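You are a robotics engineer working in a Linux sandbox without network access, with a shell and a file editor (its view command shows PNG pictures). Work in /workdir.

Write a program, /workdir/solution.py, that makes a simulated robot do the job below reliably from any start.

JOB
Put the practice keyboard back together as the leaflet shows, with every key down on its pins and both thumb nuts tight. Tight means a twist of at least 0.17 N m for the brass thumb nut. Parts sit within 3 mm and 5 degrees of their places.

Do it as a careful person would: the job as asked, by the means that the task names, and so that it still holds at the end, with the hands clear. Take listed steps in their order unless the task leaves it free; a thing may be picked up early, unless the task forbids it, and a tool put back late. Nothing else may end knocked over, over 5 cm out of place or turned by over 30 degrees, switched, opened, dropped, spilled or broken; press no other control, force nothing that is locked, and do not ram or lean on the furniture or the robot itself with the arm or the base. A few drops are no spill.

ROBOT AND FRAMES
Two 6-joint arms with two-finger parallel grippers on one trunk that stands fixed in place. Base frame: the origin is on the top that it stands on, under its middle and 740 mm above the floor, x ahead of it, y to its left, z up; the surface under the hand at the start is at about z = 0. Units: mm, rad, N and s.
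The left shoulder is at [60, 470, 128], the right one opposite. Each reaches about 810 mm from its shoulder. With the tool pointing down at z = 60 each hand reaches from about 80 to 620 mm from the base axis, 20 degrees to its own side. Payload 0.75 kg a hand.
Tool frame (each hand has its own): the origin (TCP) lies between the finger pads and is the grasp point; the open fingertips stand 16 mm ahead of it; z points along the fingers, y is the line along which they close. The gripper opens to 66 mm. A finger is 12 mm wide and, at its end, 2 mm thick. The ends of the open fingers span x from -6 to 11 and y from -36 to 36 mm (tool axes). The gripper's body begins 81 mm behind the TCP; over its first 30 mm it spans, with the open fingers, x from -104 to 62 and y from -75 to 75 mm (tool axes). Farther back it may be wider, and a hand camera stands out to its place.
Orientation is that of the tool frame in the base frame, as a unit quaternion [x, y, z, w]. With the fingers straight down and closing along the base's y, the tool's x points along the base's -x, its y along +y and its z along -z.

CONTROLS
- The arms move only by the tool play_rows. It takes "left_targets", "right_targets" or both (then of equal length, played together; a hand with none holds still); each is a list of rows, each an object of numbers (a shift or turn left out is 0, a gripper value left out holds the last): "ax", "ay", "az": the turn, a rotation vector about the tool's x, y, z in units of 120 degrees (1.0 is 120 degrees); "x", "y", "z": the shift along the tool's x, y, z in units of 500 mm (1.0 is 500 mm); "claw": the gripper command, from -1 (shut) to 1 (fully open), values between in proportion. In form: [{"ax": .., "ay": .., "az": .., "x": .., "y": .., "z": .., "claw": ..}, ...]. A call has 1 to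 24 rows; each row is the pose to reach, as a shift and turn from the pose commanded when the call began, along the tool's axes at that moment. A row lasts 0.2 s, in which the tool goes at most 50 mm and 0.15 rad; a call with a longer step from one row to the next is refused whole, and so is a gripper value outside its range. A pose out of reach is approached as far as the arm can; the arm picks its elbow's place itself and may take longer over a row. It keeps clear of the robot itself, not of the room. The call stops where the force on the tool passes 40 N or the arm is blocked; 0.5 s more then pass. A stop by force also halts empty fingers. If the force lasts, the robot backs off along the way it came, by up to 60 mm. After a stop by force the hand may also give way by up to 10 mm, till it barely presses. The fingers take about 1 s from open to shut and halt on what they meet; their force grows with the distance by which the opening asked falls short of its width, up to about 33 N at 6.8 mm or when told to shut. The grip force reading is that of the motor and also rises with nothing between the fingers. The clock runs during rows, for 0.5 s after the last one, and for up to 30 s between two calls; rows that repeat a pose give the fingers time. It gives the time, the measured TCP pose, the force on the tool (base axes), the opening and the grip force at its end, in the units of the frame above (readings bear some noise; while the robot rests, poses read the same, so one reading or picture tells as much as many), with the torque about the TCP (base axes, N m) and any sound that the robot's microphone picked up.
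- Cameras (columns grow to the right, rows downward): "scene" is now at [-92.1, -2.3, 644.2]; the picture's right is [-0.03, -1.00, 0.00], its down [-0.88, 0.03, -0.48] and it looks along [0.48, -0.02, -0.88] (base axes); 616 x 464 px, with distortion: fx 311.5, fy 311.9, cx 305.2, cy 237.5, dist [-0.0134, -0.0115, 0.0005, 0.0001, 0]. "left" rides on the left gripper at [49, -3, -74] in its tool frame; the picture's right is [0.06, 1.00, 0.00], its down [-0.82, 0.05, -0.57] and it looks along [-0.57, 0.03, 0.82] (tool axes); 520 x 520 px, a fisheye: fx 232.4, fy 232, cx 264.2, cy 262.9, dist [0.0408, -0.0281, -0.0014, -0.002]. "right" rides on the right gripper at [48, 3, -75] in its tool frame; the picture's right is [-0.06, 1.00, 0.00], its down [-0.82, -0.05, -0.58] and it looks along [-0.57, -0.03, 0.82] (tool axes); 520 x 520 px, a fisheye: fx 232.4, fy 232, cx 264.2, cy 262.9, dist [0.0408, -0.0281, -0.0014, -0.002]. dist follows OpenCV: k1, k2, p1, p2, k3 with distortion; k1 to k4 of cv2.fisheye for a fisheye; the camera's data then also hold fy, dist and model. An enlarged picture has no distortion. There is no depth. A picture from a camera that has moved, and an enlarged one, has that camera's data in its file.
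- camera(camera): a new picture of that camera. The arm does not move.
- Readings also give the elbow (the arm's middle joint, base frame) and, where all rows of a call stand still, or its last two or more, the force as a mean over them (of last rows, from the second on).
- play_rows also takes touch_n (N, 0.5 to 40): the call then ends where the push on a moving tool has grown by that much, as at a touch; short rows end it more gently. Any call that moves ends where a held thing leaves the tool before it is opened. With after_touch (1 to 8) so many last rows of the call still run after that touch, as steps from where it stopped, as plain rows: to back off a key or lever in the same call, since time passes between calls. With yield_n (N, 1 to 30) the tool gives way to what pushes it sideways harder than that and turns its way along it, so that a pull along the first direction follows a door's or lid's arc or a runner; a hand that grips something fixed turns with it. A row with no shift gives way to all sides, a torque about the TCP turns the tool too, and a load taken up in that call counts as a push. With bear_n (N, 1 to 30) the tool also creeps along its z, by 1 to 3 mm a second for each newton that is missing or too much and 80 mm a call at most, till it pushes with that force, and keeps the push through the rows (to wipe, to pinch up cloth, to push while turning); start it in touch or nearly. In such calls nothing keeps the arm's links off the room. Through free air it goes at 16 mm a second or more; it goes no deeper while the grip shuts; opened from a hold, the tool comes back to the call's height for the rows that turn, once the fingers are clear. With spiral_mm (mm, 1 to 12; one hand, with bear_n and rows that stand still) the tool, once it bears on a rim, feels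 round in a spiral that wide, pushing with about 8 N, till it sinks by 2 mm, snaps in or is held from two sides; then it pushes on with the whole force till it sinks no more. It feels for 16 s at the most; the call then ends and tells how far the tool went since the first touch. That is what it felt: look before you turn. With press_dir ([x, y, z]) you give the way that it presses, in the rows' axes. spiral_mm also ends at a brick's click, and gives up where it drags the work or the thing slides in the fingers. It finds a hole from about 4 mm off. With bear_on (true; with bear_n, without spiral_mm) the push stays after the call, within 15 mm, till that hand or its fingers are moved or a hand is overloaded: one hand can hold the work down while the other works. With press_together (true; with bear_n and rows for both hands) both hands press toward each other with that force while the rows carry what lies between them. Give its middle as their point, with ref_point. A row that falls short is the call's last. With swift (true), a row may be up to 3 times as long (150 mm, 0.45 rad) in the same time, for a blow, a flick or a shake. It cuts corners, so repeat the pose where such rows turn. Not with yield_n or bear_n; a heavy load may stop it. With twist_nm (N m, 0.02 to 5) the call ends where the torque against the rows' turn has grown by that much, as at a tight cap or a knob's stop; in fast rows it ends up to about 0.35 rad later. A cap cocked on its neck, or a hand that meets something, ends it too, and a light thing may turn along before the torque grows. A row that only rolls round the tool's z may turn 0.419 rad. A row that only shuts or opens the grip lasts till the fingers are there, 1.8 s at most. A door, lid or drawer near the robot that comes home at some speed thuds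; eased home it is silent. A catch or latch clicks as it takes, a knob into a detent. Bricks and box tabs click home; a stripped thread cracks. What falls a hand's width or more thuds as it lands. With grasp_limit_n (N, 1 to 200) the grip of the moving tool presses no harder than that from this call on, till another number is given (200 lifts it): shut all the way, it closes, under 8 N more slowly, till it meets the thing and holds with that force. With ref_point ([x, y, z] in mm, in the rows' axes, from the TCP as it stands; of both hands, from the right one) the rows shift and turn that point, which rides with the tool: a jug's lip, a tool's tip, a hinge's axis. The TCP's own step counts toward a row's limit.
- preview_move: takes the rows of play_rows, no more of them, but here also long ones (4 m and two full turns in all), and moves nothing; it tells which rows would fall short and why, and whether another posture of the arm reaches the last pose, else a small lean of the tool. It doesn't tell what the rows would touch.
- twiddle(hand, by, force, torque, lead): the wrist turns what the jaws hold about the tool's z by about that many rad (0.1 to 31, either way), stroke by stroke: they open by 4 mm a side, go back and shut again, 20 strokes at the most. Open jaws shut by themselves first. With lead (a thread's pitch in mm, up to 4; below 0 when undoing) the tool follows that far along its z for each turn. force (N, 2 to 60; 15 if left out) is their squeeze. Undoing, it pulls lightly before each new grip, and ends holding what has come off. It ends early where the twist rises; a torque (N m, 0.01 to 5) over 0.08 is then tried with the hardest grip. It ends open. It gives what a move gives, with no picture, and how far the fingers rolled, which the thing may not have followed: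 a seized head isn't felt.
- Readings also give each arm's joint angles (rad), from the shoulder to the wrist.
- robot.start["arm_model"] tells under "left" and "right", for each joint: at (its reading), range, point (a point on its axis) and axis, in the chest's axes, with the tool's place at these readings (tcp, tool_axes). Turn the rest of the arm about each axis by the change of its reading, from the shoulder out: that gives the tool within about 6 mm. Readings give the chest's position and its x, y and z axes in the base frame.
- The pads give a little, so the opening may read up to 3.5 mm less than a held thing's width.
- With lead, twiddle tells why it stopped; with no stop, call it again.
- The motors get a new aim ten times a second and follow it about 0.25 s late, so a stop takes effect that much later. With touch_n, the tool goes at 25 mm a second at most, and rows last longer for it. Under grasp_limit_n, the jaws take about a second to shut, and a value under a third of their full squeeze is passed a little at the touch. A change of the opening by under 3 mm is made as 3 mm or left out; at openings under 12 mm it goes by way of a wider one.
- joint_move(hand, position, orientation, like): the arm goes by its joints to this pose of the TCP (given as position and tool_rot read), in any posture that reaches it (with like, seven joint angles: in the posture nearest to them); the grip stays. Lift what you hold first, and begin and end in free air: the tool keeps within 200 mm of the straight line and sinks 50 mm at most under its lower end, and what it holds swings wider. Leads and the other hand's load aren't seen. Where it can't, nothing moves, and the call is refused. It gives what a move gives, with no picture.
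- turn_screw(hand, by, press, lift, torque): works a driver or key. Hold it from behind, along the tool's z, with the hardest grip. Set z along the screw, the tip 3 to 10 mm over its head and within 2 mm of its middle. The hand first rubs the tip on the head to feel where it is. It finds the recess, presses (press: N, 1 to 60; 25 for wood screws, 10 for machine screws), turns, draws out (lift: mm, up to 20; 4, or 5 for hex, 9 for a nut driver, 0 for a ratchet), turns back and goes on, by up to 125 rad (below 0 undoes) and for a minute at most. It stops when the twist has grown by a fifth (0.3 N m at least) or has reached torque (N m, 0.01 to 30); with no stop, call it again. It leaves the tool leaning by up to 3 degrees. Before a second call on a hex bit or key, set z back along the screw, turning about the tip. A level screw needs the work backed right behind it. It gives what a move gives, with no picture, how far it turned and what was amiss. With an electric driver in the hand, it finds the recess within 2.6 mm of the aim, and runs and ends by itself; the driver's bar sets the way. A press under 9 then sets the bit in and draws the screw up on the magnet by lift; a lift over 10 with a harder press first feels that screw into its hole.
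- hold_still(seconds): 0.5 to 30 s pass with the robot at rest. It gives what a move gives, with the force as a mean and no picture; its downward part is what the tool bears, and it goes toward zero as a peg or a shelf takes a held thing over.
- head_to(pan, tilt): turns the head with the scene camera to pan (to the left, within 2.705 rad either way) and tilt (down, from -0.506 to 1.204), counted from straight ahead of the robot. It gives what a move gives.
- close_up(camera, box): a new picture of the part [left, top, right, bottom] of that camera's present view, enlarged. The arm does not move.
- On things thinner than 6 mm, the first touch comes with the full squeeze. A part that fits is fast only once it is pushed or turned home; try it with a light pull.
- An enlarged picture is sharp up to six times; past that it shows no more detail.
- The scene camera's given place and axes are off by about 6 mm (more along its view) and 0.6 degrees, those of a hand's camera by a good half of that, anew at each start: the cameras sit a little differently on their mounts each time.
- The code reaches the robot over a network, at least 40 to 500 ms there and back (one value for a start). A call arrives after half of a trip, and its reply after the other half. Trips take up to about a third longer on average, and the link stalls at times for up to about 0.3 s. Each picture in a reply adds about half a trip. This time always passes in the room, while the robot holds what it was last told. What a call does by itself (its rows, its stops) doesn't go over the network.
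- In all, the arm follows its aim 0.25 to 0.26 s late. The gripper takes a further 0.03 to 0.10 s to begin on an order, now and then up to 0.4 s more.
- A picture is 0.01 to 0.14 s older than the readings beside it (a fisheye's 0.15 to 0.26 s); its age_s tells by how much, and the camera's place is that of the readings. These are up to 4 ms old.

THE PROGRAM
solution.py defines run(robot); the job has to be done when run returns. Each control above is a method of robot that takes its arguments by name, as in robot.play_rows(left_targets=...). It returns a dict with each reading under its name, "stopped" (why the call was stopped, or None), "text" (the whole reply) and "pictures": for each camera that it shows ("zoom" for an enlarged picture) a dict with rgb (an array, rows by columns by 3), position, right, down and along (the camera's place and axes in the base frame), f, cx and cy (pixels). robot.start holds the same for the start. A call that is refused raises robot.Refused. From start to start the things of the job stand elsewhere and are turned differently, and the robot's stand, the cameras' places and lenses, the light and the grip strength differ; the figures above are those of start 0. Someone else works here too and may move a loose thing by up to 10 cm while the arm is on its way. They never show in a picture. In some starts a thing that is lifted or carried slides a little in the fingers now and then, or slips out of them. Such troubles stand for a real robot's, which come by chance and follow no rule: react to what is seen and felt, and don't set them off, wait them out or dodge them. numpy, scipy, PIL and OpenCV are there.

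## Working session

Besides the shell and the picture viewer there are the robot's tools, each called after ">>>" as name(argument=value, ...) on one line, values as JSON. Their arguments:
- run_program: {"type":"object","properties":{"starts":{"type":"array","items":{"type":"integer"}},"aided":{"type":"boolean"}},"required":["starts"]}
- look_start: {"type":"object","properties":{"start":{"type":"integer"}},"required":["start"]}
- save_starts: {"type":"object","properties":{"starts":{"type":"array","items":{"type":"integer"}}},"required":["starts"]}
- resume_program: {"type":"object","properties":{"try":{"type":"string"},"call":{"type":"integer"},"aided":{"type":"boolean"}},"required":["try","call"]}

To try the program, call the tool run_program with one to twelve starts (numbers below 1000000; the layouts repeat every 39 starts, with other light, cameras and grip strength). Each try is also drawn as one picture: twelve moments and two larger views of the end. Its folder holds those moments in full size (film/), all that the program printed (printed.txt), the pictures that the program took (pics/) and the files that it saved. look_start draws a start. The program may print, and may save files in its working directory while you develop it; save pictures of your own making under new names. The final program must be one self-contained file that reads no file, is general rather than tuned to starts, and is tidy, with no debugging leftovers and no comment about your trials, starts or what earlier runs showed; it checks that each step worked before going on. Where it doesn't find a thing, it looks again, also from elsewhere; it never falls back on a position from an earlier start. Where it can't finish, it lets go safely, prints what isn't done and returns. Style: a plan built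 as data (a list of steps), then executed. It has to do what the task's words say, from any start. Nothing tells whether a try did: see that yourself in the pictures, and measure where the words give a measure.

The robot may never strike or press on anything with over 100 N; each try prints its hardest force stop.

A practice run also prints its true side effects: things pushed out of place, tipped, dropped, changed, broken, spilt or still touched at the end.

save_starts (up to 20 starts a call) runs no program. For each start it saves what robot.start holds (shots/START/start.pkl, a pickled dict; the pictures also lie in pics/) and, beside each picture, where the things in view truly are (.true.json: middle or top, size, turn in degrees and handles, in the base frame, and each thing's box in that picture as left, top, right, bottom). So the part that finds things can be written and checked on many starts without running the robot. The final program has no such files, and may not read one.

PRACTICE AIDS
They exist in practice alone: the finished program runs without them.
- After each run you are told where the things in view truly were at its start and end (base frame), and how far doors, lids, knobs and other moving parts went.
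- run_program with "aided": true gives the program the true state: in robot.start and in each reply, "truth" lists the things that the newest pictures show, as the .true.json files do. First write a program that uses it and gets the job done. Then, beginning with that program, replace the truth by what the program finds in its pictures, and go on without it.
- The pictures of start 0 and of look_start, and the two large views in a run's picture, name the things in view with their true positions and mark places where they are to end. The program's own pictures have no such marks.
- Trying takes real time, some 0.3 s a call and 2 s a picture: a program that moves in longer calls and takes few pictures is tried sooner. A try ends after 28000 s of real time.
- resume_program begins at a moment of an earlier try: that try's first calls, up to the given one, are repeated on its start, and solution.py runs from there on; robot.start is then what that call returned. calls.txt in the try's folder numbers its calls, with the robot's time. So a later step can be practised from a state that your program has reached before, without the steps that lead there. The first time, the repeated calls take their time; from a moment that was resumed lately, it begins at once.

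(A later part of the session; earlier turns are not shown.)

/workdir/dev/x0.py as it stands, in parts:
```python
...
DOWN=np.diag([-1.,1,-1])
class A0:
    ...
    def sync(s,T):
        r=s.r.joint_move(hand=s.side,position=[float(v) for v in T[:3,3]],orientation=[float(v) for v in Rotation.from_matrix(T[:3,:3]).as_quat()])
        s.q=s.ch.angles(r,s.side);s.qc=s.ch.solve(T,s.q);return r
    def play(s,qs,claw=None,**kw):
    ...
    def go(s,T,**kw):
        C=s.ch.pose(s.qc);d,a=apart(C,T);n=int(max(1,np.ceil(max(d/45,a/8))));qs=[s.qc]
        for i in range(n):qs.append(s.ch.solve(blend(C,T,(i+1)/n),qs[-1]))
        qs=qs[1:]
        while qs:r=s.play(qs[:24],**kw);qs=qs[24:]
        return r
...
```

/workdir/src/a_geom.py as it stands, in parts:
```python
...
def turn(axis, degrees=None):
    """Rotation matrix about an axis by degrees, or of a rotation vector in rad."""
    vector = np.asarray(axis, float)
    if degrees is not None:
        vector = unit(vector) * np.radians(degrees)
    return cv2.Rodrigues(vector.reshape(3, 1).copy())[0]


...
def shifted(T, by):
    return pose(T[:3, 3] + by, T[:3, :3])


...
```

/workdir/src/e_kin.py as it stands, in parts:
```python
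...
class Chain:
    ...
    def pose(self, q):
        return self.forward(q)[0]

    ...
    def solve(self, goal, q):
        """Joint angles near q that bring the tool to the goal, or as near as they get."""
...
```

```bash
cd /workdir; cat > dev/x3.py <<'E'
def run(robot):
    rng=np.random.default_rng(int(abs(robot.start['left_position'][0])*10));rec=[]
    y0=np.median([t['centre'][1]-262*np.sign(t['centre'][1]) for t in robot.start['truth'] if 'dot' in t['name']])
    arms={s:A0(robot,s) for s in ('left','right')}
    for s,sg in (('left',1),('right',-1)): arms[s].sync(pose((330,sg*420,250),DOWN))
    for side,sg in (('left',1),('right',-1)):
        A=arms[side]
        def visit(p,R,n=1,claw=None):
            T=pose(p,R);A.go(shifted(T,[0,0,30]),claw=claw);t=A.ch.solve(T,A.qc)
            for k in range(n):
                off=np.array([.025,-.05,-.04,.03,.03,.03])*(1 if n>1 else rng.choice([-1,1],6)*[1,0,1,1,1,1]+[0,1,0,0,0,0])
                r=A.play([t+off]*2+[t+off*a for a in [.5,.25,.12,.06,.03,0,0]])
                c=robot.camera(camera=side)['pictures'][side]
                rec.append(dict(side=side,cmd=t,q=A.q,off=off,pic=c,gap=r[side+'_finger_gap'],T=A.ch.pose(A.q),n=n))
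        visit((340,y0,150),DOWN)
        visit((330,y0+sg*250,130),turn(Z,sg*40)@DOWN)
        visit((400,y0+sg*250,100),turn(Z,sg*90)@DOWN)
        visit((250,y0+sg*260,100),turn(Z,sg*90)@DOWN)
        visit((200,y0+sg*100,150),turn(Z,sg*30)@turn(Y,-20)@DOWN)
        visit((350,y0+sg*60,130),turn(Z,sg*120)@DOWN)
        visit((370,y0,125),turn(Z,sg*180)@DOWN,n=6,claw=-.6)
        visit((370,y0-sg*80,125),turn(Z,sg*180)@DOWN)
        visit((370,y0+sg*80,125),turn(Z,sg*180)@DOWN,claw=1)
        visit((350,y0,200),turn(Z,sg*150)@turn(X,25)@DOWN)
        visit((350,y0,200),turn(Z,sg*60)@turn(X,-25)@DOWN)
        visit((300,y0,180),turn(Y,-30)@DOWN)
        visit((380,y0+sg*100,180),turn(Z,-sg*70)@turn(Y,20)@DOWN)
        visit((420,y0+sg*300,130),turn(Z,-sg*90)@DOWN)
        A.go(pose((330,sg*420,250),DOWN))
    pickle.dump((rec,y0,robot.start),open('rec.pkl','wb'))
E
cat src/a_geom.py src/b_shape.py src/c_parts.py src/d_fit.py src/e_kin.py dev/x0.py dev/x3.py > solution.py
python3 - <<'E'
import cv2,numpy as np
ims=[]
for n in (29,47):
    im=cv2.imread(f'/workdir/runs/007_start1/pics/{n:03d}_left.png')[200:520]
    im=(255*(im/255.)**.55).astype(np.uint8);im=cv2.resize(im,None,fx=2,fy=2,interpolation=cv2.INTER_CUBIC)
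    for u in range(0,520,40): cv2.line(im,(2*u,0),(2*u,12),(0,255,255));cv2.putText(im,str(u),(2*u+2,12),0,.4,(0,255,255))
    for v in range(200,520,40): cv2.line(im,(0,2*v-400),(12,2*v-400),(0,255,255));cv2.putText(im,str(v),(12,2*v-396),0,.4,(0,255,255))
    ims.append(im)
cv2.imwrite('/tmp/m.png',np.vstack(ims))
E
```

```text
(no output)
```

>>> run_program(starts=[12,35], aided=true)

```text
start 12: the program ran to its end; ended at 177 s after 108 calls; force stops 0; side effects: none; picture: runs/013_start12/film.png
truly, at the start (base frame, mm): red-dot piano key middle [431.0, 242.0, 22.0], turned 180.0 degrees; orange-dot piano key middle [485.0, -282.0, 22.0], turned 0.0 degrees; yellow-dot piano key middle [327.0, -282.0, 22.0], turned 0.0 degrees; green-dot piano key middle [480.0, 242.0, 22.0], turned 180.0 degrees; teal-dot piano key middle [336.0, 242.0, 22.0], turned 180.0 degrees; blue-dot piano key middle [379.0, -282.0, 22.0], turned 0.0 degrees; purple-dot piano key middle [392.0, 242.0, 22.0], turned 180.0 degrees; pink-dot piano key middle [433.0, -282.0, 22.0], turned 0.0 degrees; black piano key middle [290.0, 217.0, 24.0], turned 180.0 degrees; black piano key middle [247.0, 217.0, 24.0], turned 180.0 degrees; black piano key middle [204.0, 217.0, 24.0], turned 180.0 degrees; black piano key middle [282.0, -257.0, 24.0], turned 0.0 degrees; black piano key middle [237.0, -257.0, 24.0], turned 0.0 degrees; cheek block middle [477.0, 413.0, 25.0], turned -126.0 degrees; cheek block middle [425.0, -428.0, 25.0], turned -90.0 degrees; front slat middle [185.0, -20.0, 21.0], turned -90.0 degrees
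truly, at the end (base frame, mm): red-dot piano key middle [426.0, 259.0, 22.0], turned 176.0 degrees; orange-dot piano key middle [485.0, -282.0, 22.0], turned 0.0 degrees; yellow-dot piano key middle [327.0, -282.0, 22.0], turned 0.0 degrees; green-dot piano key middle [494.0, 241.0, 22.0], turned -169.0 degrees; teal-dot piano key middle [340.0, 260.0, 22.0], turned -177.0 degrees; blue-dot piano key middle [379.0, -282.0, 22.0], turned 0.0 degrees; purple-dot piano key middle [392.0, 259.0, 22.0], turned -180.0 degrees; pink-dot piano key middle [433.0, -282.0, 22.0], turned 0.0 degrees; black piano key middle [292.0, 235.0, 24.0], turned -177.0 degrees; black piano key middle [251.0, 234.0, 24.0], turned -174.0 degrees; black piano key middle [204.0, 217.0, 24.0], turned 180.0 degrees; black piano key middle [282.0, -257.0, 24.0], turned 0.0 degrees; black piano key middle [237.0, -257.0, 24.0], turned 0.0 degrees; cheek block middle [477.0, 413.0, 25.0], turned -126.0 degrees; cheek block middle [425.0, -428.0, 25.0], turned -90.0 degrees; front slat middle [185.0, -20.0, 21.0], turned -90.0 degrees

start 35: the program ran to its end; ended at 166 s after 108 calls; force stops 0; side effects: none; picture: runs/013_start35/film.png
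truly, at the start (base frame, mm): red-dot piano key middle [431.0, 242.0, 22.0], turned 180.0 degrees; orange-dot piano key middle [485.0, -282.0, 22.0], turned 0.0 degrees; yellow-dot piano key middle [327.0, -282.0, 22.0], turned 0.0 degrees; green-dot piano key middle [480.0, 242.0, 22.0], turned 180.0 degrees; teal-dot piano key middle [336.0, 242.0, 22.0], turned 180.0 degrees; blue-dot piano key middle [379.0, -282.0, 22.0], turned 0.0 degrees; purple-dot piano key middle [392.0, 242.0, 22.0], turned 180.0 degrees; pink-dot piano key middle [433.0, -282.0, 22.0], turned 0.0 degrees; black piano key middle [290.0, 217.0, 24.0], turned 180.0 degrees; black piano key middle [247.0, 217.0, 24.0], turned 180.0 degrees; black piano key middle [204.0, 217.0, 24.0], turned 180.0 degrees; black piano key middle [282.0, -257.0, 24.0], turned 0.0 degrees; black piano key middle [237.0, -257.0, 24.0], turned 0.0 degrees; cheek block middle [425.0, 388.0, 25.0], turned -90.0 degrees; cheek block middle [425.0, -428.0, 25.0], turned -90.0 degrees; front slat middle [97.0, -78.0, 13.0], turned -89.0 degrees
truly, at the end (base frame, mm): red-dot piano key middle [431.0, 242.0, 22.0], turned 180.0 degrees; orange-dot piano key middle [485.0, -282.0, 22.0], turned 0.0 degrees; yellow-dot piano key middle [327.0, -282.0, 22.0], turned 0.0 degrees; green-dot piano key middle [480.0, 242.0, 22.0], turned 180.0 degrees; teal-dot piano key middle [336.0, 242.0, 22.0], turned 180.0 degrees; blue-dot piano key middle [379.0, -282.0, 22.0], turned 0.0 degrees; purple-dot piano key middle [392.0, 242.0, 22.0], turned 180.0 degrees; pink-dot piano key middle [433.0, -282.0, 22.0], turned 0.0 degrees; black piano key middle [290.0, 217.0, 24.0], turned 180.0 degrees; black piano key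 middle [247.0, 217.0, 24.0], turned 180.0 degrees; black piano key middle [204.0, 217.0, 24.0], turned 180.0 degrees; black piano key middle [282.0, -257.0, 24.0], turned 0.0 degrees; black piano key middle [237.0, -257.0, 24.0], turned 0.0 degrees; cheek block middle [425.0, 388.0, 25.0], turned -90.0 degrees; cheek block middle [425.0, -428.0, 25.0], turned -90.0 degrees; front slat middle [97.0, -78.0, 13.0], turned -89.0 degrees
```

View /tmp/m.png

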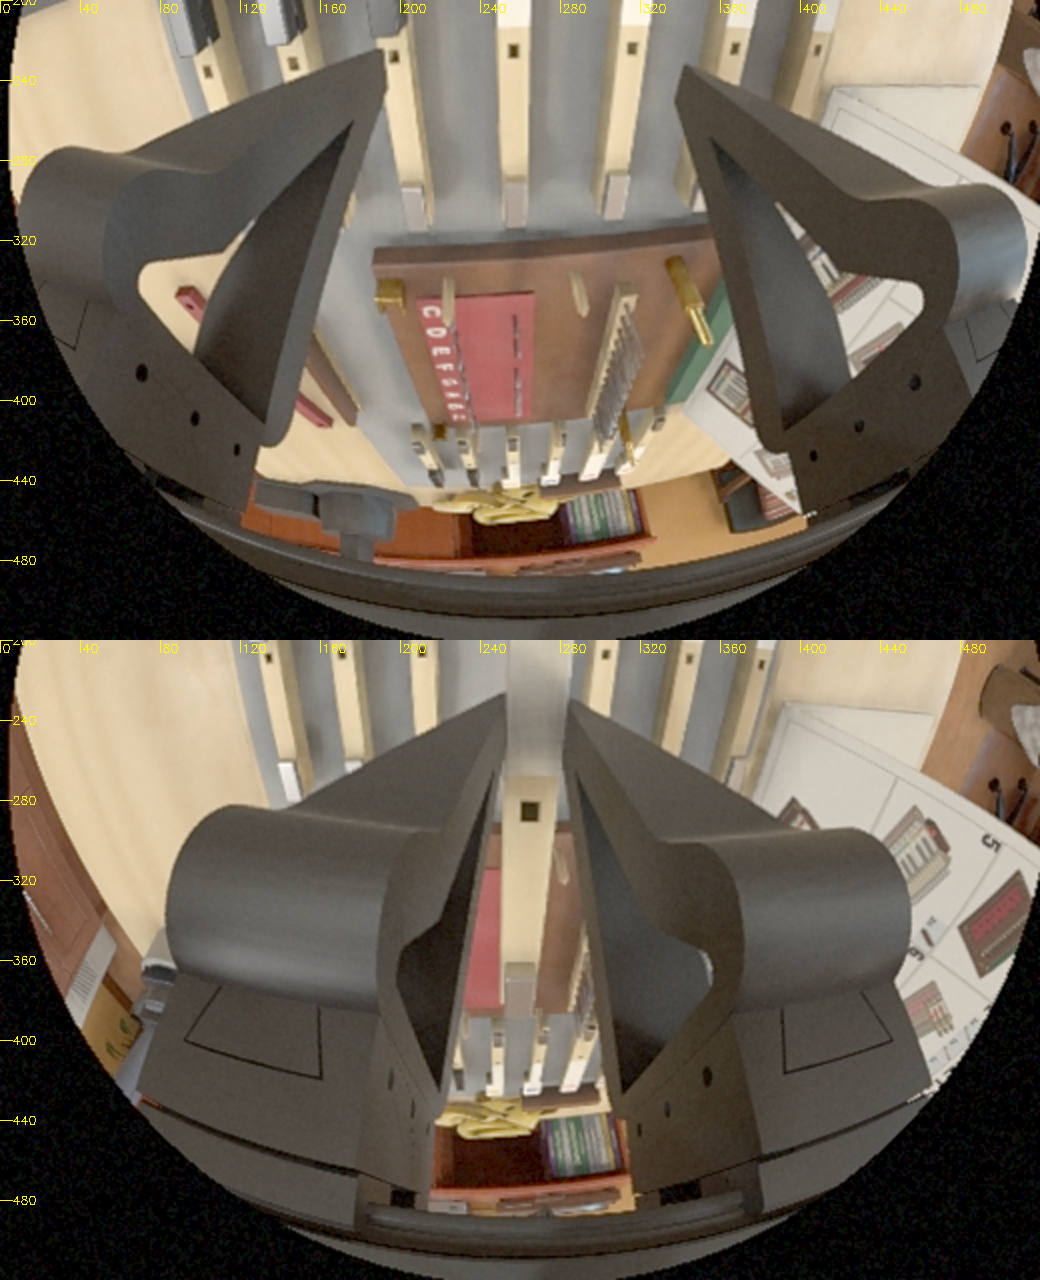

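```bash
cd /workdir; ls; ls src dev runs; wc -l src/*.py dev/*.py
```

```text
dev
listodd.py
mont.py
pics
runs
shots
solution.py
src
start0
dev:
ba.py
ba2.py
ba3.py
ba4.py
base.py
e1.py
e2.py
e3.py
grid.py
pm.py
t1.py
tv.py
x0.py
x1.py
x2.py
x3.py

runs:
002_start1
004_start1
005_start1
006_start1
007_start1
008_start1
009_start1
010_start1
011_start1
012_start1
013_start12
013_start35

src:
a_geom.py
b_shape.py
c_parts.py
d_fit.py
e_kin.py
  154 src/a_geom.py
  134 src/b_shape.py
   74 src/c_parts.py
  166 src/d_fit.py
   56 src/e_kin.py
   74 dev/ba.py
   27 dev/ba2.py
   35 dev/ba3.py
   20 dev/ba4.py
   76 dev/base.py
   10 dev/e1.py
   22 dev/e2.py
   43 dev/e3.py
   21 dev/grid.py
   72 dev/pm.py
    7 dev/t1.py
   17 dev/tv.py
   30 dev/x0.py
   20 dev/x1.py
   16 dev/x2.py
   30 dev/x3.py
 1104 total
```

```bash
cd /workdir; cat src/a_geom.py src/b_shape.py
```

```text
"""Reassembles the practice keyboard in the order of its leaflet.

Every part and the key frame are known as small solid models.  Their poses are
measured by fitting the models' edges to the pictures of the head and hand
cameras; the soft arms are steered by those measurements.
"""
import cv2
import numpy as np
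from scipy.spatial.transform import Rotation

# ---------------------------------------------------------------- geometry

X, Y, Z = np.eye(3)


def turn(axis, degrees=None):
    """Rotation matrix about an axis by degrees, or of a rotation vector in rad."""
    vector = np.asarray(axis, float)
    if degrees is not None:
        vector = unit(vector) * np.radians(degrees)
    return cv2.Rodrigues(vector.reshape(3, 1).copy())[0]


def turn_vector(R):
    return Rotation.from_matrix(R).as_rotvec()


def unit(v):
    v = np.asarray(v, float)
    return v / np.maximum(np.linalg.norm(v, axis=-1, keepdims=True), 1e-12)


def pose(p=(0, 0, 0), R=None):
    T = np.eye(4)
    T[:3, 3] = p
    if R is not None:
        T[:3, :3] = R
    return T


def inv(T):
    return pose(-T[:3, :3].T @ T[:3, 3], T[:3, :3].T)


def apply(T, points):
    return np.asarray(points, float) @ T[:3, :3].T + T[:3, 3]


def shifted(T, by):
    return pose(T[:3, 3] + by, T[:3, :3])


def nudged(T, step, pivot):
    """T after a shift step[:3] and a turn step[3:] about the pivot."""
    R = turn(step[3:])
    return pose(R @ (T[:3, 3] - pivot) + pivot + step[:3], R @ T[:3, :3])


def step_between(A, B, pivot=None):
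    """The step with which nudged() takes A to B."""
    pivot = A[:3, 3] if pivot is None else pivot
    D = B @ inv(A)
    return np.r_[apply(D, pivot) - pivot, turn_vector(D[:3, :3])]


def apart(A, B):
    """Distance in mm and angle in degrees between two poses."""
    step = step_between(A, B)
    return np.linalg.norm(step[:3]), np.degrees(np.linalg.norm(step[3:]))


def blend(A, B, share):
    return nudged(A, step_between(A, B) * share, A[:3, 3])


def heading(v):
    return np.degrees(np.arctan2(v[1], v[0]))


def spread(mm, degrees):
    """Standard deviations of a pose: three shifts and three turns."""
    return np.r_[np.broadcast_to(mm, 3), np.radians(np.broadcast_to(degrees, 3))]


class View:
    """One picture with its lens and the pose of its camera."""

    def __init__(self, picture):
        axes = np.array([picture['right'], picture['down'], picture['along']], float).T
        u, _, vt = np.linalg.svd(axes)
        self.given = pose(picture['position'], u @ vt)
        self.T = self.given
        self.f = np.array([picture['f'], picture.get('fy', picture['f'])], float)
        self.c = np.array([picture['cx'], picture['cy']], float)
        self.model = picture.get('model')
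        self.k = picture.get('dist')
        self.rgb = np.asarray(picture['rgb'])
        self.size = np.array(self.rgb.shape[1::-1])
        self.log = np.log(cv2.GaussianBlur(self.rgb.astype(np.float32), (0, 0), 0.7) + 14)

    def _bend(self, r):
        k, r2 = self.k, r * r
        if self.model == 'fisheye':
            return 1 + r2 * (k[0] + r2 * (k[1] + r2 * (k[2] + r2 * k[3])))
        return 1 + r2 * (k[0] + r2 * k[1])

    def _skew(self, p):
        r2 = np.sum(p * p, -1, keepdims=True)
        t = np.array([self.k[3], self.k[2]])
        return 2 * p * (p @ t)[..., None] + r2 * t

    def project(self, points):
        q = (np.asarray(points, float) - self.T[:3, 3]) @ self.T[:3, :3]
        if self.model == 'fisheye':
            r = np.hypot(q[..., 0], q[..., 1])
            angle = np.minimum(np.arctan2(r, q[..., 2]), 1.5)
            p = q[..., :2] * (angle * self._bend(angle) / np.maximum(r, 1e-9))[..., None]
        else:
            p = np.clip(q[..., :2] / np.maximum(q[..., 2:], 1e-3), -20, 20)
            if self.model:
                r = np.minimum(np.linalg.norm(p, axis=-1), 1.6)
                p = p * self._bend(r)[..., None] + self._skew(p)
        return p * self.f + self.c

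    def rays(self, pixels):
        bent = (np.asarray(pixels, float) - self.c) / self.f
        p = bent
        if self.model:
            for _ in range(6):
                r = np.minimum(np.linalg.norm(p, axis=-1), 1.5)
                p = (bent if self.model == 'fisheye' else bent - self._skew(p)) / self._bend(r)[..., None]
        if self.model == 'fisheye':
            angle = np.linalg.norm(p, axis=-1, keepdims=True)
            d = np.concatenate([unit(p) * np.sin(angle), np.cos(angle)], -1)
        else:
            d = unit(np.concatenate([p, np.ones_like(p[..., :1])], -1))
        return d @ self.T[:3, :3].T

    def on_level(self, pixels, z):
        d = self.rays(pixels)
        return self.T[:3, 3] + d * ((z - self.T[2, 3]) / np.minimum(d[..., 2:], -1e-3))

    def shows(self, pixels, margin=2):
        inside = np.all((pixels > margin) & (pixels < self.size - 1 - margin), -1)
        if self.model == 'fisheye':
            inside &= np.linalg.norm(pixels - self.c, axis=-1) < self.size[0] / 2 - 6 - margin
        return inside

    def colours(self, pixels):
        """Log colours at pixels of shape (n, m, 2)."""
        grid = np.asarray(pixels, np.float32)
        return cv2.remap(self.log, grid[..., 0], grid[..., 1], cv2.INTER_LINEAR, borderMode=cv2.BORDER_REPLICATE)


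# ------------------------------------------------------------ solid models

PAINT = {
    'wood': (205, 170, 110), 'ivory': (225, 215, 190), 'ebony': (42, 40, 38), 'lead': (160, 150, 140),
    'hole': (55, 42, 22), 'pit': (22, 12, 8), 'walnut': (98, 60, 42), 'felt': (140, 40, 38), 'green': (50, 88, 48),
    'brass': (170, 122, 40), 'steel': (105, 75, 58), 'mat': (112, 108, 98), 'table': (178, 142, 92),
    'crimson': (122, 36, 36), 'dowel': (170, 128, 76), 'robot': (38, 36, 34),
    'red': (185, 52, 46), 'orange': (222, 112, 40), 'yellow': (220, 180, 36), 'leaf': (62, 140, 66),
    'teal': (48, 150, 140), 'blue': (48, 82, 160), 'purple': (122, 72, 150), 'pink': (220, 112, 140),
}
SIDE_SHADE = 0.58


def box(x, y, z, top, side=None, sharp=1.0):
    """A block between the limits x, y and z; sharp weighs its edges in a fit."""
    return (x[0], y[0], z[0]), (x[1], y[1], z[1]), False, top, side or top, sharp


def rod(x, y, radius, z, top, side=None, sharp=1.0):
    """An upright cylinder."""
    return (x - radius, y - radius, z[0]), (x + radius, y + radius, z[1]), True, top, side or top, sharp


class Shape:
    """Blocks and upright cylinders, with sample points along their edges."""

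    def __init__(self, solids):
        self.solids = solids
        self.lo = np.array([s[0] for s in solids], float)
        self.hi = np.array([s[1] for s in solids], float)
        self.round = np.array([s[2] for s in solids])
        self.paint = np.array([[PAINT[s[4]], PAINT[s[3]]] for s in solids], float)
        self.sharp = np.array([s[5] for s in solids])
        self.bounds = np.array([self.lo.min(0), self.hi.max(0)])
        self.corners = np.array([[self.bounds[i, 0], self.bounds[j, 1], self.bounds[k, 2]]
                                 for i in (0, 1) for j in (0, 1) for k in (0, 1)])
        self.middle = self.bounds.mean(0)
        self._sample_edges()

    def _sample_edges(self):
        rows = []
        for i in np.flatnonzero(self.sharp > 0):
            size = self.hi[i] - self.lo[i]
            ends = (1,) if size[2] < 0.3 else (0, 1)
            if self.round[i]:
                count = int(max(10, size[0] * 2))
                for a in np.arange(count) * 2 * np.pi / count:
                    out = np.array([np.cos(a), np.sin(a), 0])
                    rows += [(i, 12 + e, 0.5 + out * [0.5, 0.5, 0] + (e - 0.5) * Z, np.cross(Z, out), out, (2 * e - 1) * Z)
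                             for e in ends]
                count = int(size[2] / 1.5)
                rows += [(i, 14 + e, np.array([0.5, 0.5, t]), Z, 0 * Z, 0 * Z)
                         for e in (0, 1) for t in (np.arange(count) + 0.5) / max(count, 1)]
                continue
            for axis in range(3):
                b, c = (axis + 1) % 3, (axis + 2) % 3
                count = int(np.clip(size[axis] / 1.2, 3, 12 + size[axis] / 3))
                for e, (sb, sc) in enumerate(((0, 0), (0, 1), (1, 0), (1, 1))):
                    share = np.zeros(3)
                    share[[b, c]] = sb, sc
                    if size[axis] < 1 or share[2] not in ends and axis != 2:
                        continue
                    along, one, two = np.eye(3)[[axis, b, c]]
                    rows += [(i, 4 * axis + e, share + t * along, along, (2 * sb - 1) * one, (2 * sc - 1) * two)
                             for t in (np.arange(count) + 0.8) / (count + 0.6)]
        if not rows:
            self.owner = None
            return
        self.owner, self.edge, self.share, self.along, self.face_a, self.face_b = map(np.array, zip(*rows))

    def edge_points(self, eye):
        """Edge samples as seen from eye, and which of them face it."""
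        lo, hi = self.lo[self.owner], self.hi[self.owner]
        points = lo + self.share * (hi - lo)
        sight = eye - points
        facing = (np.sum(sight * self.face_a, 1) > 0) | (np.sum(sight * self.face_b, 1) > 0)
        rim = np.flatnonzero(self.edge >= 14)
        radius = (hi - lo)[rim, 0] / 2
        flat = sight[rim] * [1, 1, 0]
        reach = np.linalg.norm(flat, axis=1)
        cos = np.minimum(radius / np.maximum(reach, 1e-6), 1)
        sin = np.sqrt(1 - cos ** 2) * (2 * self.edge[rim] - 29)
        points[rim] += radius[:, None] * (cos[:, None] * unit(flat) + sin[:, None] * np.cross(Z, unit(flat)))
        facing[rim] = cos < 0.5
        return points, facing

    def hit(self, eye, rays):
        """Distance, solid and face normal where each ray first meets the shape."""
        depth, solid, normal = np.full(len(rays), np.inf), np.zeros(len(rays), int), np.zeros((len(rays), 3))
        slope = 1 / np.where(np.abs(rays) < 1e-9, 1e-9, rays)
        a, b = (self.bounds[0] - eye) * slope, (self.bounds[1] - eye) * slope
        near = np.flatnonzero(np.maximum(np.minimum(a, b).max(1), 0) < np.maximum(a, b).min(1))
        if not len(near):
            return depth, solid, normal
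        d, slope = rays[near], slope[near]
        enter, leave = [], []
        for axis in range(3):
            a = np.outer(slope[:, axis], self.lo[:, axis] - eye[axis])
            b = np.outer(slope[:, axis], self.hi[:, axis] - eye[axis])
            enter.append(np.minimum(a, b))
            leave.append(np.maximum(a, b))
        rods = np.flatnonzero(self.round)
        if len(rods):
            centre = (self.lo + self.hi)[rods, :2] / 2 - eye[:2]
            flat = np.maximum(np.sum(d[:, :2] ** 2, 1), 1e-12)[:, None]
            closest = d[:, :2] @ centre.T / flat
            room = closest ** 2 - (np.sum(centre ** 2, 1) - ((self.hi - self.lo)[rods, 0] / 2) ** 2) / flat
            half = np.where(room > 0, np.sqrt(np.abs(room)), -1)
            for axis in (0, 1):
                enter[axis][:, rods], leave[axis][:, rods] = closest - half, closest + half
        t = np.maximum(np.maximum(enter[0], enter[1]), enter[2])
        t[(t >= np.minimum(np.minimum(leave[0], leave[1]), leave[2])) | (t <= 0)] = np.inf
        first = t.argmin(1)
        rows = np.arange(len(near))
        axis = np.argmax([e[rows, first] for e in enter], 0)
        depth[near], solid[near] = t[rows, first], first
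        normal[near, axis] = -np.sign(d[rows, axis])
        return depth, solid, normal


def trace(world, eye, rays):
    """Distance, body, solid and log colour of what each ray meets in a list of (shape, pose)."""
    depth = np.full(len(rays), np.inf)
    body, solid = np.full(len(rays), -1), np.zeros(len(rays), int)
    colour = np.tile(np.array(PAINT['table'], float), (len(rays), 1))
    for index, (shape, T) in enumerate(world):
        t, which, normal = shape.hit(apply(inv(T), eye), rays @ T[:3, :3])
        won = np.flatnonzero(t < depth)
        depth[won], body[won], solid[won] = t[won], index, which[won]
        light = SIDE_SHADE + (1 - SIDE_SHADE) * np.clip(normal[won] @ T[2, :3], 0, 1)
        colour[won] = shape.paint[which[won], (normal[won, 2] > 0).astype(int)] * light[:, None]
    return depth, body, solid, np.log(colour + 14)
```

```bash
cd /workdir; cat src/c_parts.py src/d_fit.py src/e_kin.py
```

```text
# --------------------------------------------------------------- the parts
# The frame's origin lies on the table under the middle of the balance pin row; its x runs from the
# key fronts to the key tails and its y toward the low notes.  A key's origin is the lower end of its
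# balance hole, any other part's the middle of its underside; x runs along each part.

PITCH = 23.5
TAILS = ([PITCH + PITCH * 3 / 5 * (4.5 - i) for i in range(5)]
         + [PITCH - PITCH * 4 / 7 * (i + 0.5) for i in range(7)] + [-3.5 * PITCH])
WHITE_NOTES, BLACK_NOTES = (0, 2, 4, 5, 7, 9, 11, 12), (1, 3, 6, 8, 10)
DOTS = ('red', 'orange', 'yellow', 'leaf', 'teal', 'blue', 'purple', 'pink')
MAT_TOP, BASE_TOP, KEY_SEAT, KEY_HEIGHT, PIN_TOP = 8.0, 28.0, 39.8, 20.0, 77.5
SIDE_Y, CHEEK_X, DOWEL_TOP, SLAT_X, SLOT_TOP = 107.0, -67.0, 56.0, -135.9, 43.7
STUD_X, POST_TOP, STUD_TOP, RAIL_HEIGHT, NUT_HEIGHT = 29.9, 64.5, 88.9, 8.0, 12.5


def frame_shape():
    solids = [box((-145.7, 96.3), (-121.1, 121.1), (16, BASE_TOP), 'walnut', sharp=0.4),
              box((-124, -53.5), (-94.1, 94.1), (BASE_TOP, 31), 'felt'),
              box((-3.9, 6.1), (-94, 94), (BASE_TOP, KEY_SEAT), 'wood'),
              box((70.1, 90.1), (-94, 94), (BASE_TOP, 39.6), 'green')]
    solids += [rod(0, y, 1.6, (KEY_SEAT, PIN_TOP - 1.5), 'steel', sharp=0.4) for y in TAILS]
    solids += [rod(-104, (3.5 - i) * PITCH, 1.6, (31, 45), 'steel', sharp=0.2) for i in range(8)]
    solids += [rod(-66, TAILS[note], 1.6, (31, 45), 'steel', sharp=0.2) for note in BLACK_NOTES]
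    for s in (1, -1):
        wall, end = sorted((97.4 * s, 111.5 * s)), sorted((106 * s, 111.5 * s))
        solids += [rod(STUD_X, s * SIDE_Y, 5.65, (BASE_TOP, POST_TOP), 'brass'),
                   rod(STUD_X, s * SIDE_Y, 2.35, (POST_TOP, STUD_TOP), 'brass'),
                   rod(CHEEK_X - 36, s * SIDE_Y, 3, (BASE_TOP, DOWEL_TOP - 2), 'dowel'),
                   rod(CHEEK_X + 36, s * SIDE_Y, 3, (BASE_TOP, DOWEL_TOP - 2), 'dowel'),
                   box((SLAT_X - 7.4, SLAT_X - 4.5), wall, (BASE_TOP, SLOT_TOP), 'brass', sharp=0.6),
                   box((SLAT_X + 4.5, SLAT_X + 7.4), wall, (BASE_TOP, SLOT_TOP), 'brass', sharp=0.6),
                   box((SLAT_X - 4.5, SLAT_X + 4.5), end, (BASE_TOP, SLOT_TOP), 'brass', sharp=0.6)]
    return Shape(solids)


def key_tail(half, start):
    return [box((start, 92), (-half, half), (0, KEY_HEIGHT), 'wood'),
            box((-3.05, 3.05), (-2.22, 2.22), (KEY_HEIGHT, KEY_HEIGHT + 0.02), 'hole', sharp=2),
            box((-3.05, 3.05), (-2.22, 2.22), (-0.02, 0), 'hole', sharp=2),
            box((62.3, 89.7), (-4.85, 4.85), (KEY_HEIGHT, 26.6), 'lead', sharp=0.25)]


def white_key_shape(index):
    note = WHITE_NOTES[index]
    head = (3.5 - index) * PITCH - TAILS[note]
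    half = ((PITCH if note == 12 else PITCH * 3 / 5 if note < 5 else PITCH * 4 / 7) - 1) / 2
    return Shape(key_tail(half, -10.1) + [
        box((-80, -10.1), (-half, half), (0, KEY_HEIGHT), 'ivory', 'wood'),
        box((-128, -80), (head - 11.25, head + 11.25), (0, KEY_HEIGHT), 'ivory', 'wood'),
        rod(-110.1, head, 8.35, (KEY_HEIGHT, KEY_HEIGHT + 0.05), DOTS[index], sharp=2)])


def black_key_shape():
    return Shape(key_tail(6.2, -12) + [
        box((-78, -12), (-6.2, 6.2), (0, 10.8), 'wood'),
        box((-78, -12), (-6.2, 6.2), (10.8, 21.5), 'ebony'),
        box((-76, -13), (-5, 5), (21.5, 31), 'ebony', sharp=0.6)])


def bored(solid, holes, radius):
    """A solid with dark through holes at these x."""
    top = solid[1][2]
    return Shape([solid] + [rod(x, 0, radius, z, 'pit', sharp=2) for x in holes for z in ((top, top + 0.02), (-0.02, 0))])


FRAME = frame_shape()
WHITE_KEYS = [white_key_shape(i) for i in range(8)]
BLACK_KEY = black_key_shape()
CHEEK = bored(box((-59, 59), (-11, 11), (0, 34), 'walnut'), (-36, 36), 3.45)
SLAT = Shape([box((-105, 105), (-4, 4), (0, 26), 'walnut')])
RAIL = bored(box((-116, 116), (-9, 9), (0, RAIL_HEIGHT), 'crimson'), (-SIDE_Y, SIDE_Y), 3.5)
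NUT = bored(rod(0, 0, 11.6, (0, NUT_HEIGHT), 'brass'), (0,), 3.05)


# ------------------------------------------------------------ edge fitting

RANDOM = np.random.default_rng(0)


class Edges:
    """The edge samples of some bodies that one view should show, with the contrast expected across each."""

    def __init__(self, view, world, bodies, pitch=5.0, limit=900, mask=None):
        self.view = view
        eye = view.T[:3, 3]
        found = []
        for index in bodies:
            shape, T = world[index]
            points, facing = shape.edge_points(apply(inv(T), eye))
            pixels = view.project(apply(T, points))
            keep = np.flatnonzero(facing & view.shows(pixels, 4))
            cell = (pixels[keep] // pitch).astype(np.int64)
            tag = ((shape.owner[keep] * 16 + shape.edge[keep]) * 512 + cell[:, 0]) * 512 + cell[:, 1]
            keep = keep[np.unique(tag, return_index=True)[1]]
            found.append((np.full(len(keep), index), keep, shape.owner[keep], apply(T, points[keep]),
                          shape.along[keep] @ T[:3, :3].T, shape.sharp[shape.owner[keep]]))
        body, sample, owner, points, along, sharp = (np.concatenate(column) for column in zip(*found))
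        keep = np.sort(RANDOM.permutation(len(body))[:3 * limit])
        body, sample, owner, points, along, sharp = (c[keep] for c in (body, sample, owner, points, along, sharp))
        pixels = view.project(points)
        tangent = unit(view.project(points + 0.2 * along) - pixels)
        normal = tangent[:, ::-1] * [-1, 1]
        sides = view.rays(np.concatenate([pixels - 1.2 * normal, pixels + 1.2 * normal]))
        depth, met, solid, colour = (a.reshape(2, len(body), *a.shape[1:]) for a in trace(world, eye, sides))
        distance = np.linalg.norm(points - eye, axis=1)
        slack = 1.0 + 5 * distance / view.f[0]
        own = (met == body) & (solid == owner)
        contrast = colour[1] - colour[0]
        strength = np.linalg.norm(contrast, axis=1)
        good = own.any(0) & (own | (depth > distance - slack)).all(0) & (depth > distance - 3 * slack).all(0) & (strength > 0.2)
        if mask is not None and len(body):
            good &= ~mask[pixels[:, 1].astype(int), pixels[:, 0].astype(int)]
        keep = np.flatnonzero(good)
        keep = np.sort(keep[RANDOM.permutation(len(keep))[:limit]])
        self.body, self.sample, self.points, self.pixels = body[keep], sample[keep], points[keep], pixels[keep]
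        self.tangent, self.normal, self.sharp = tangent[keep], normal[keep], sharp[keep]
        self.contrast, self.strength = unit(contrast[keep]), strength[keep]
        self.scale = distance[keep] / view.f[0]
        self.slope = np.stack([np.sum((view.project(self.points + 0.1 * axis) - self.pixels) * self.normal, 1) * 10
                               for axis in np.eye(3)], 1)

    def __len__(self):
        return len(self.body)

    def jacobian(self, pivot):
        """Pixels that each sample moves across its edge for a step of its body."""
        return np.hstack([self.slope, np.cross(self.points - pivot, self.slope)])

    def profiles(self, reach):
        """Contrast of the expected kind at each whole pixel across each edge, out to reach."""
        if not len(self):
            return np.zeros((0, 2 * reach + 1))
        offsets = np.arange(-reach - 1, reach + 2)
        line = self.pixels[:, None] + offsets[None, :, None] * self.normal[:, None]
        colours = sum(self.view.colours(line + t * self.tangent[:, None]) for t in (-1.3, 0, 1.3)) / 3
        change = colours[:, 2:] - colours[:, :-2]
        along = np.maximum(np.einsum('nsc,nc->ns', change, self.contrast), 0)
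        likeness = along / (np.linalg.norm(change, axis=2) + 1e-3)
        return along * likeness ** 2 * self.view.shows(line[:, 1:-1], 1)

    def support(self, profiles):
        """Profiles as a share, from 0 to 1, of a convincing edge."""
        return 1 - np.exp(-(profiles / (0.05 + 0.1 * self.strength[:, None])) ** 1.5)

    def match(self, reach):
        """Offset in pixels to the picture's edge at each sample, and how convincing it is."""
        profiles = self.profiles(reach + 1)
        left, mid, right = profiles[:, :-2], profiles[:, 1:-1], profiles[:, 2:]
        offsets = np.arange(-reach, reach + 1)
        merit = np.sqrt(mid) * ((mid >= left) & (mid > right)) / (1 + (offsets / (0.6 * reach)) ** 2)
        rows, best = np.arange(len(self)), merit.argmax(1)
        a, b, c = left[rows, best], mid[rows, best], right[rows, best]
        fine = np.clip(0.5 * (c - a) / np.maximum(2 * b - a - c, 1e-6), -0.5, 0.5)
        return offsets[best] + fine, self.support(b[:, None])[:, 0] * (merit[rows, best] > 0)


def search_step(edge_sets, pivot, sigma, rounds=6, count=500):
    """The step within the spread sigma that lays most samples on edges, by a shrinking random search."""
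    J = np.vstack([e.jacobian(pivot) for e in edge_sets]) * sigma
    reach = int(np.clip(2.5 * np.percentile(np.linalg.norm(J, axis=1), 80), 4, 70))
    support = np.vstack([e.support(e.profiles(reach)) * e.sharp[:, None] for e in edge_sets]).astype(np.float32)
    support[:, [0, -1]] = 0
    base = np.arange(len(J))[:, None] * support.shape[1]
    steps, width = np.zeros((1, 6)), 1.0
    for _ in range(rounds):
        blur = max(0.7, 0.1 * reach * width)
        soft = cv2.GaussianBlur(cv2.dilate(support, np.ones((1, 2 * int(blur / 2) + 1))), (2 * int(2.5 * blur) + 1, 1), blur)
        parents = steps[RANDOM.integers(len(steps), size=count)]
        steps = np.vstack([steps, parents + width * RANDOM.normal(size=(count, 6))])
        at = np.clip(np.rint(J @ steps.T) + reach, 0, 2 * reach).astype(int)
        merit = soft.ravel()[base + at].mean(0)
        merit *= 1 - 0.006 * np.sum(steps ** 2, 1)
        steps = steps[np.argsort(-merit)[:12]]
        width *= 0.52
    return steps[0] * sigma


class Fit:
    """Result of a fit: the pose, the share of edges found, their number and the pose's covariance."""

    def __init__(self, T, score, count, covariance):
        self.T, self.score, self.count, self.covariance = T, score, count, covariance


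def fit(views, world, bodies, sigma, pivot, cameras=False, searches=1, masks=None, limit=700, reaches=(5, 3, 2, 2)):
    """Moves some bodies of the world as one, or else the cameras, till their edges lie on those of the pictures.

    sigma is the spread of the guess about the pivot.  Moved cameras stay where the fit put them; the
    world is left as it was, and the result's T is the motion that was found for the bodies.
    """
    masks = masks or [None] * len(views)
    homes = [view.T for view in views]
    total = np.zeros(6)

    def edges_now(most):
        motion = nudged(np.eye(4), total, pivot)
        placed = world
        if cameras:
            for view, home in zip(views, homes):
                view.T = inv(motion) @ home
        else:
            placed = [(shape, motion @ T if i in bodies else T) for i, (shape, T) in enumerate(world)]
        sets = [Edges(view, placed, bodies, limit=most, mask=mask) for view, mask in zip(views, masks)]
        centre = pivot if cameras else pivot + total[:3]
        return [e for e in sets if len(e)], centre

    def advance(step, centre):
        old, new = nudged(np.eye(4), total, pivot), nudged(np.eye(4), step, centre)
        return step_between(np.eye(4), old @ new if cameras else new @ old, pivot)

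    score, count, covariance = 0.0, 0, np.diag(sigma ** 2)
    for attempt in range(searches):
        sets, centre = edges_now(min(limit, 400 // len(views)))
        if sets:
            total = advance(search_step(sets, centre, sigma * 0.4 ** attempt), centre)
    for reach in reaches:
        sets, centre = edges_now(limit)
        if not sets:
            break
        J = np.vstack([e.jacobian(centre) for e in sets])
        offset, belief = (np.concatenate(c) for c in zip(*(e.match(reach) for e in sets)))
        sharp = np.concatenate([e.sharp for e in sets])
        noise = np.concatenate([np.hypot(0.45, 0.12 / e.scale) for e in sets])
        step = np.zeros(6)
        for tolerance in (0.7 * reach, 0.4 * reach, 0.25 * reach, 0.25 * reach):
            miss = offset - J @ step
            weight = sharp * belief / (1 + (miss / np.maximum(tolerance, noise)) ** 2) ** 2 / noise ** 2 / 6
            information = J.T @ (J * weight[:, None]) + np.diag(sigma ** -2.0)
            step = np.linalg.solve(information, J.T @ (weight * offset) - total / sigma ** 2)
        total = advance(step, centre)
        miss = offset - J @ step
        score = np.sum(sharp * belief * np.exp(-0.5 * (miss / (2 * noise)) ** 2)) / np.sum(sharp)
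        count, covariance = len(J), np.linalg.inv(information)
    motion = nudged(np.eye(4), total, pivot)
    if cameras:
        for view, home in zip(views, homes):
            view.T = inv(motion) @ home
    return Fit(motion, score, count, covariance)


# -------------------------------------------------------------- kinematics

JOINTS = [0, 1, 3, 4, 5, 6]


class Chain:
    """Forward and inverse kinematics of one arm, in the base frame."""

    def __init__(self, start, side):
        model = start['arm_model'][side]
        chest = pose(start['chest position'], np.array(start['chest axes'], float).T)
        self.zero = np.array(model['at'])[JOINTS]
        self.range = np.array(model['range'])[JOINTS]
        self.points = apply(chest, np.array(model['point'])[JOINTS])
        self.axes = unit(np.array(model['axis'])[JOINTS]) @ chest[:3, :3].T
        u, _, vt = np.linalg.svd(np.array(model['tool_axes'], float).T)
        self.tool = chest @ pose(model['tcp'], u @ vt)

    def forward(self, q):
        """The tool's pose, and the points and axes of the joints."""
        T, points, axes = np.eye(4), np.empty((6, 3)), np.empty((6, 3))
        for i in range(6):
            points[i], axes[i] = apply(T, self.points[i]), T[:3, :3] @ self.axes[i]
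            R = turn(self.axes[i] * (q[i] - self.zero[i]))
            T = T @ pose(self.points[i] - R @ self.points[i], R)
        return T @ self.tool, points, axes

    def pose(self, q):
        return self.forward(q)[0]

    def jacobian(self, q):
        T, points, axes = self.forward(q)
        return T, np.vstack([np.cross(axes, T[:3, 3] - points).T, axes.T])

    def solve(self, goal, q):
        """Joint angles near q that bring the tool to the goal, or as near as they get."""
        weight = np.array([1, 1, 1, 200, 200, 200.0])
        for _ in range(40):
            T, J = self.jacobian(q)
            miss, J = step_between(T, goal) * weight, J * weight[:, None]
            if np.linalg.norm(miss) < 0.002:
                break
            step = np.linalg.solve(J.T @ J + 4 * np.eye(6), J.T @ miss)
            q = q + step * min(1, 0.4 / np.abs(step).max())
        return q

    def angles(self, reply, side):
        """Joint angles from a reading, sharpened by the finer reading of the tool's place."""
        q = np.array(reply[side + '_joint angles'])[JOINTS]
        T, J = self.jacobian(q)
        seen = pose(reply[side + '_position'], Rotation.from_quat(reply[side + '_tool_rot']).as_matrix())
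        weight = np.r_[[1 / 0.05] * 3, [1 / 0.0007] * 3]
        A = np.vstack([J * weight[:, None], np.eye(6) / 0.0003])
        return q + np.linalg.lstsq(A, np.r_[step_between(T, seen) * weight, np.zeros(6)], rcond=None)[0]
```

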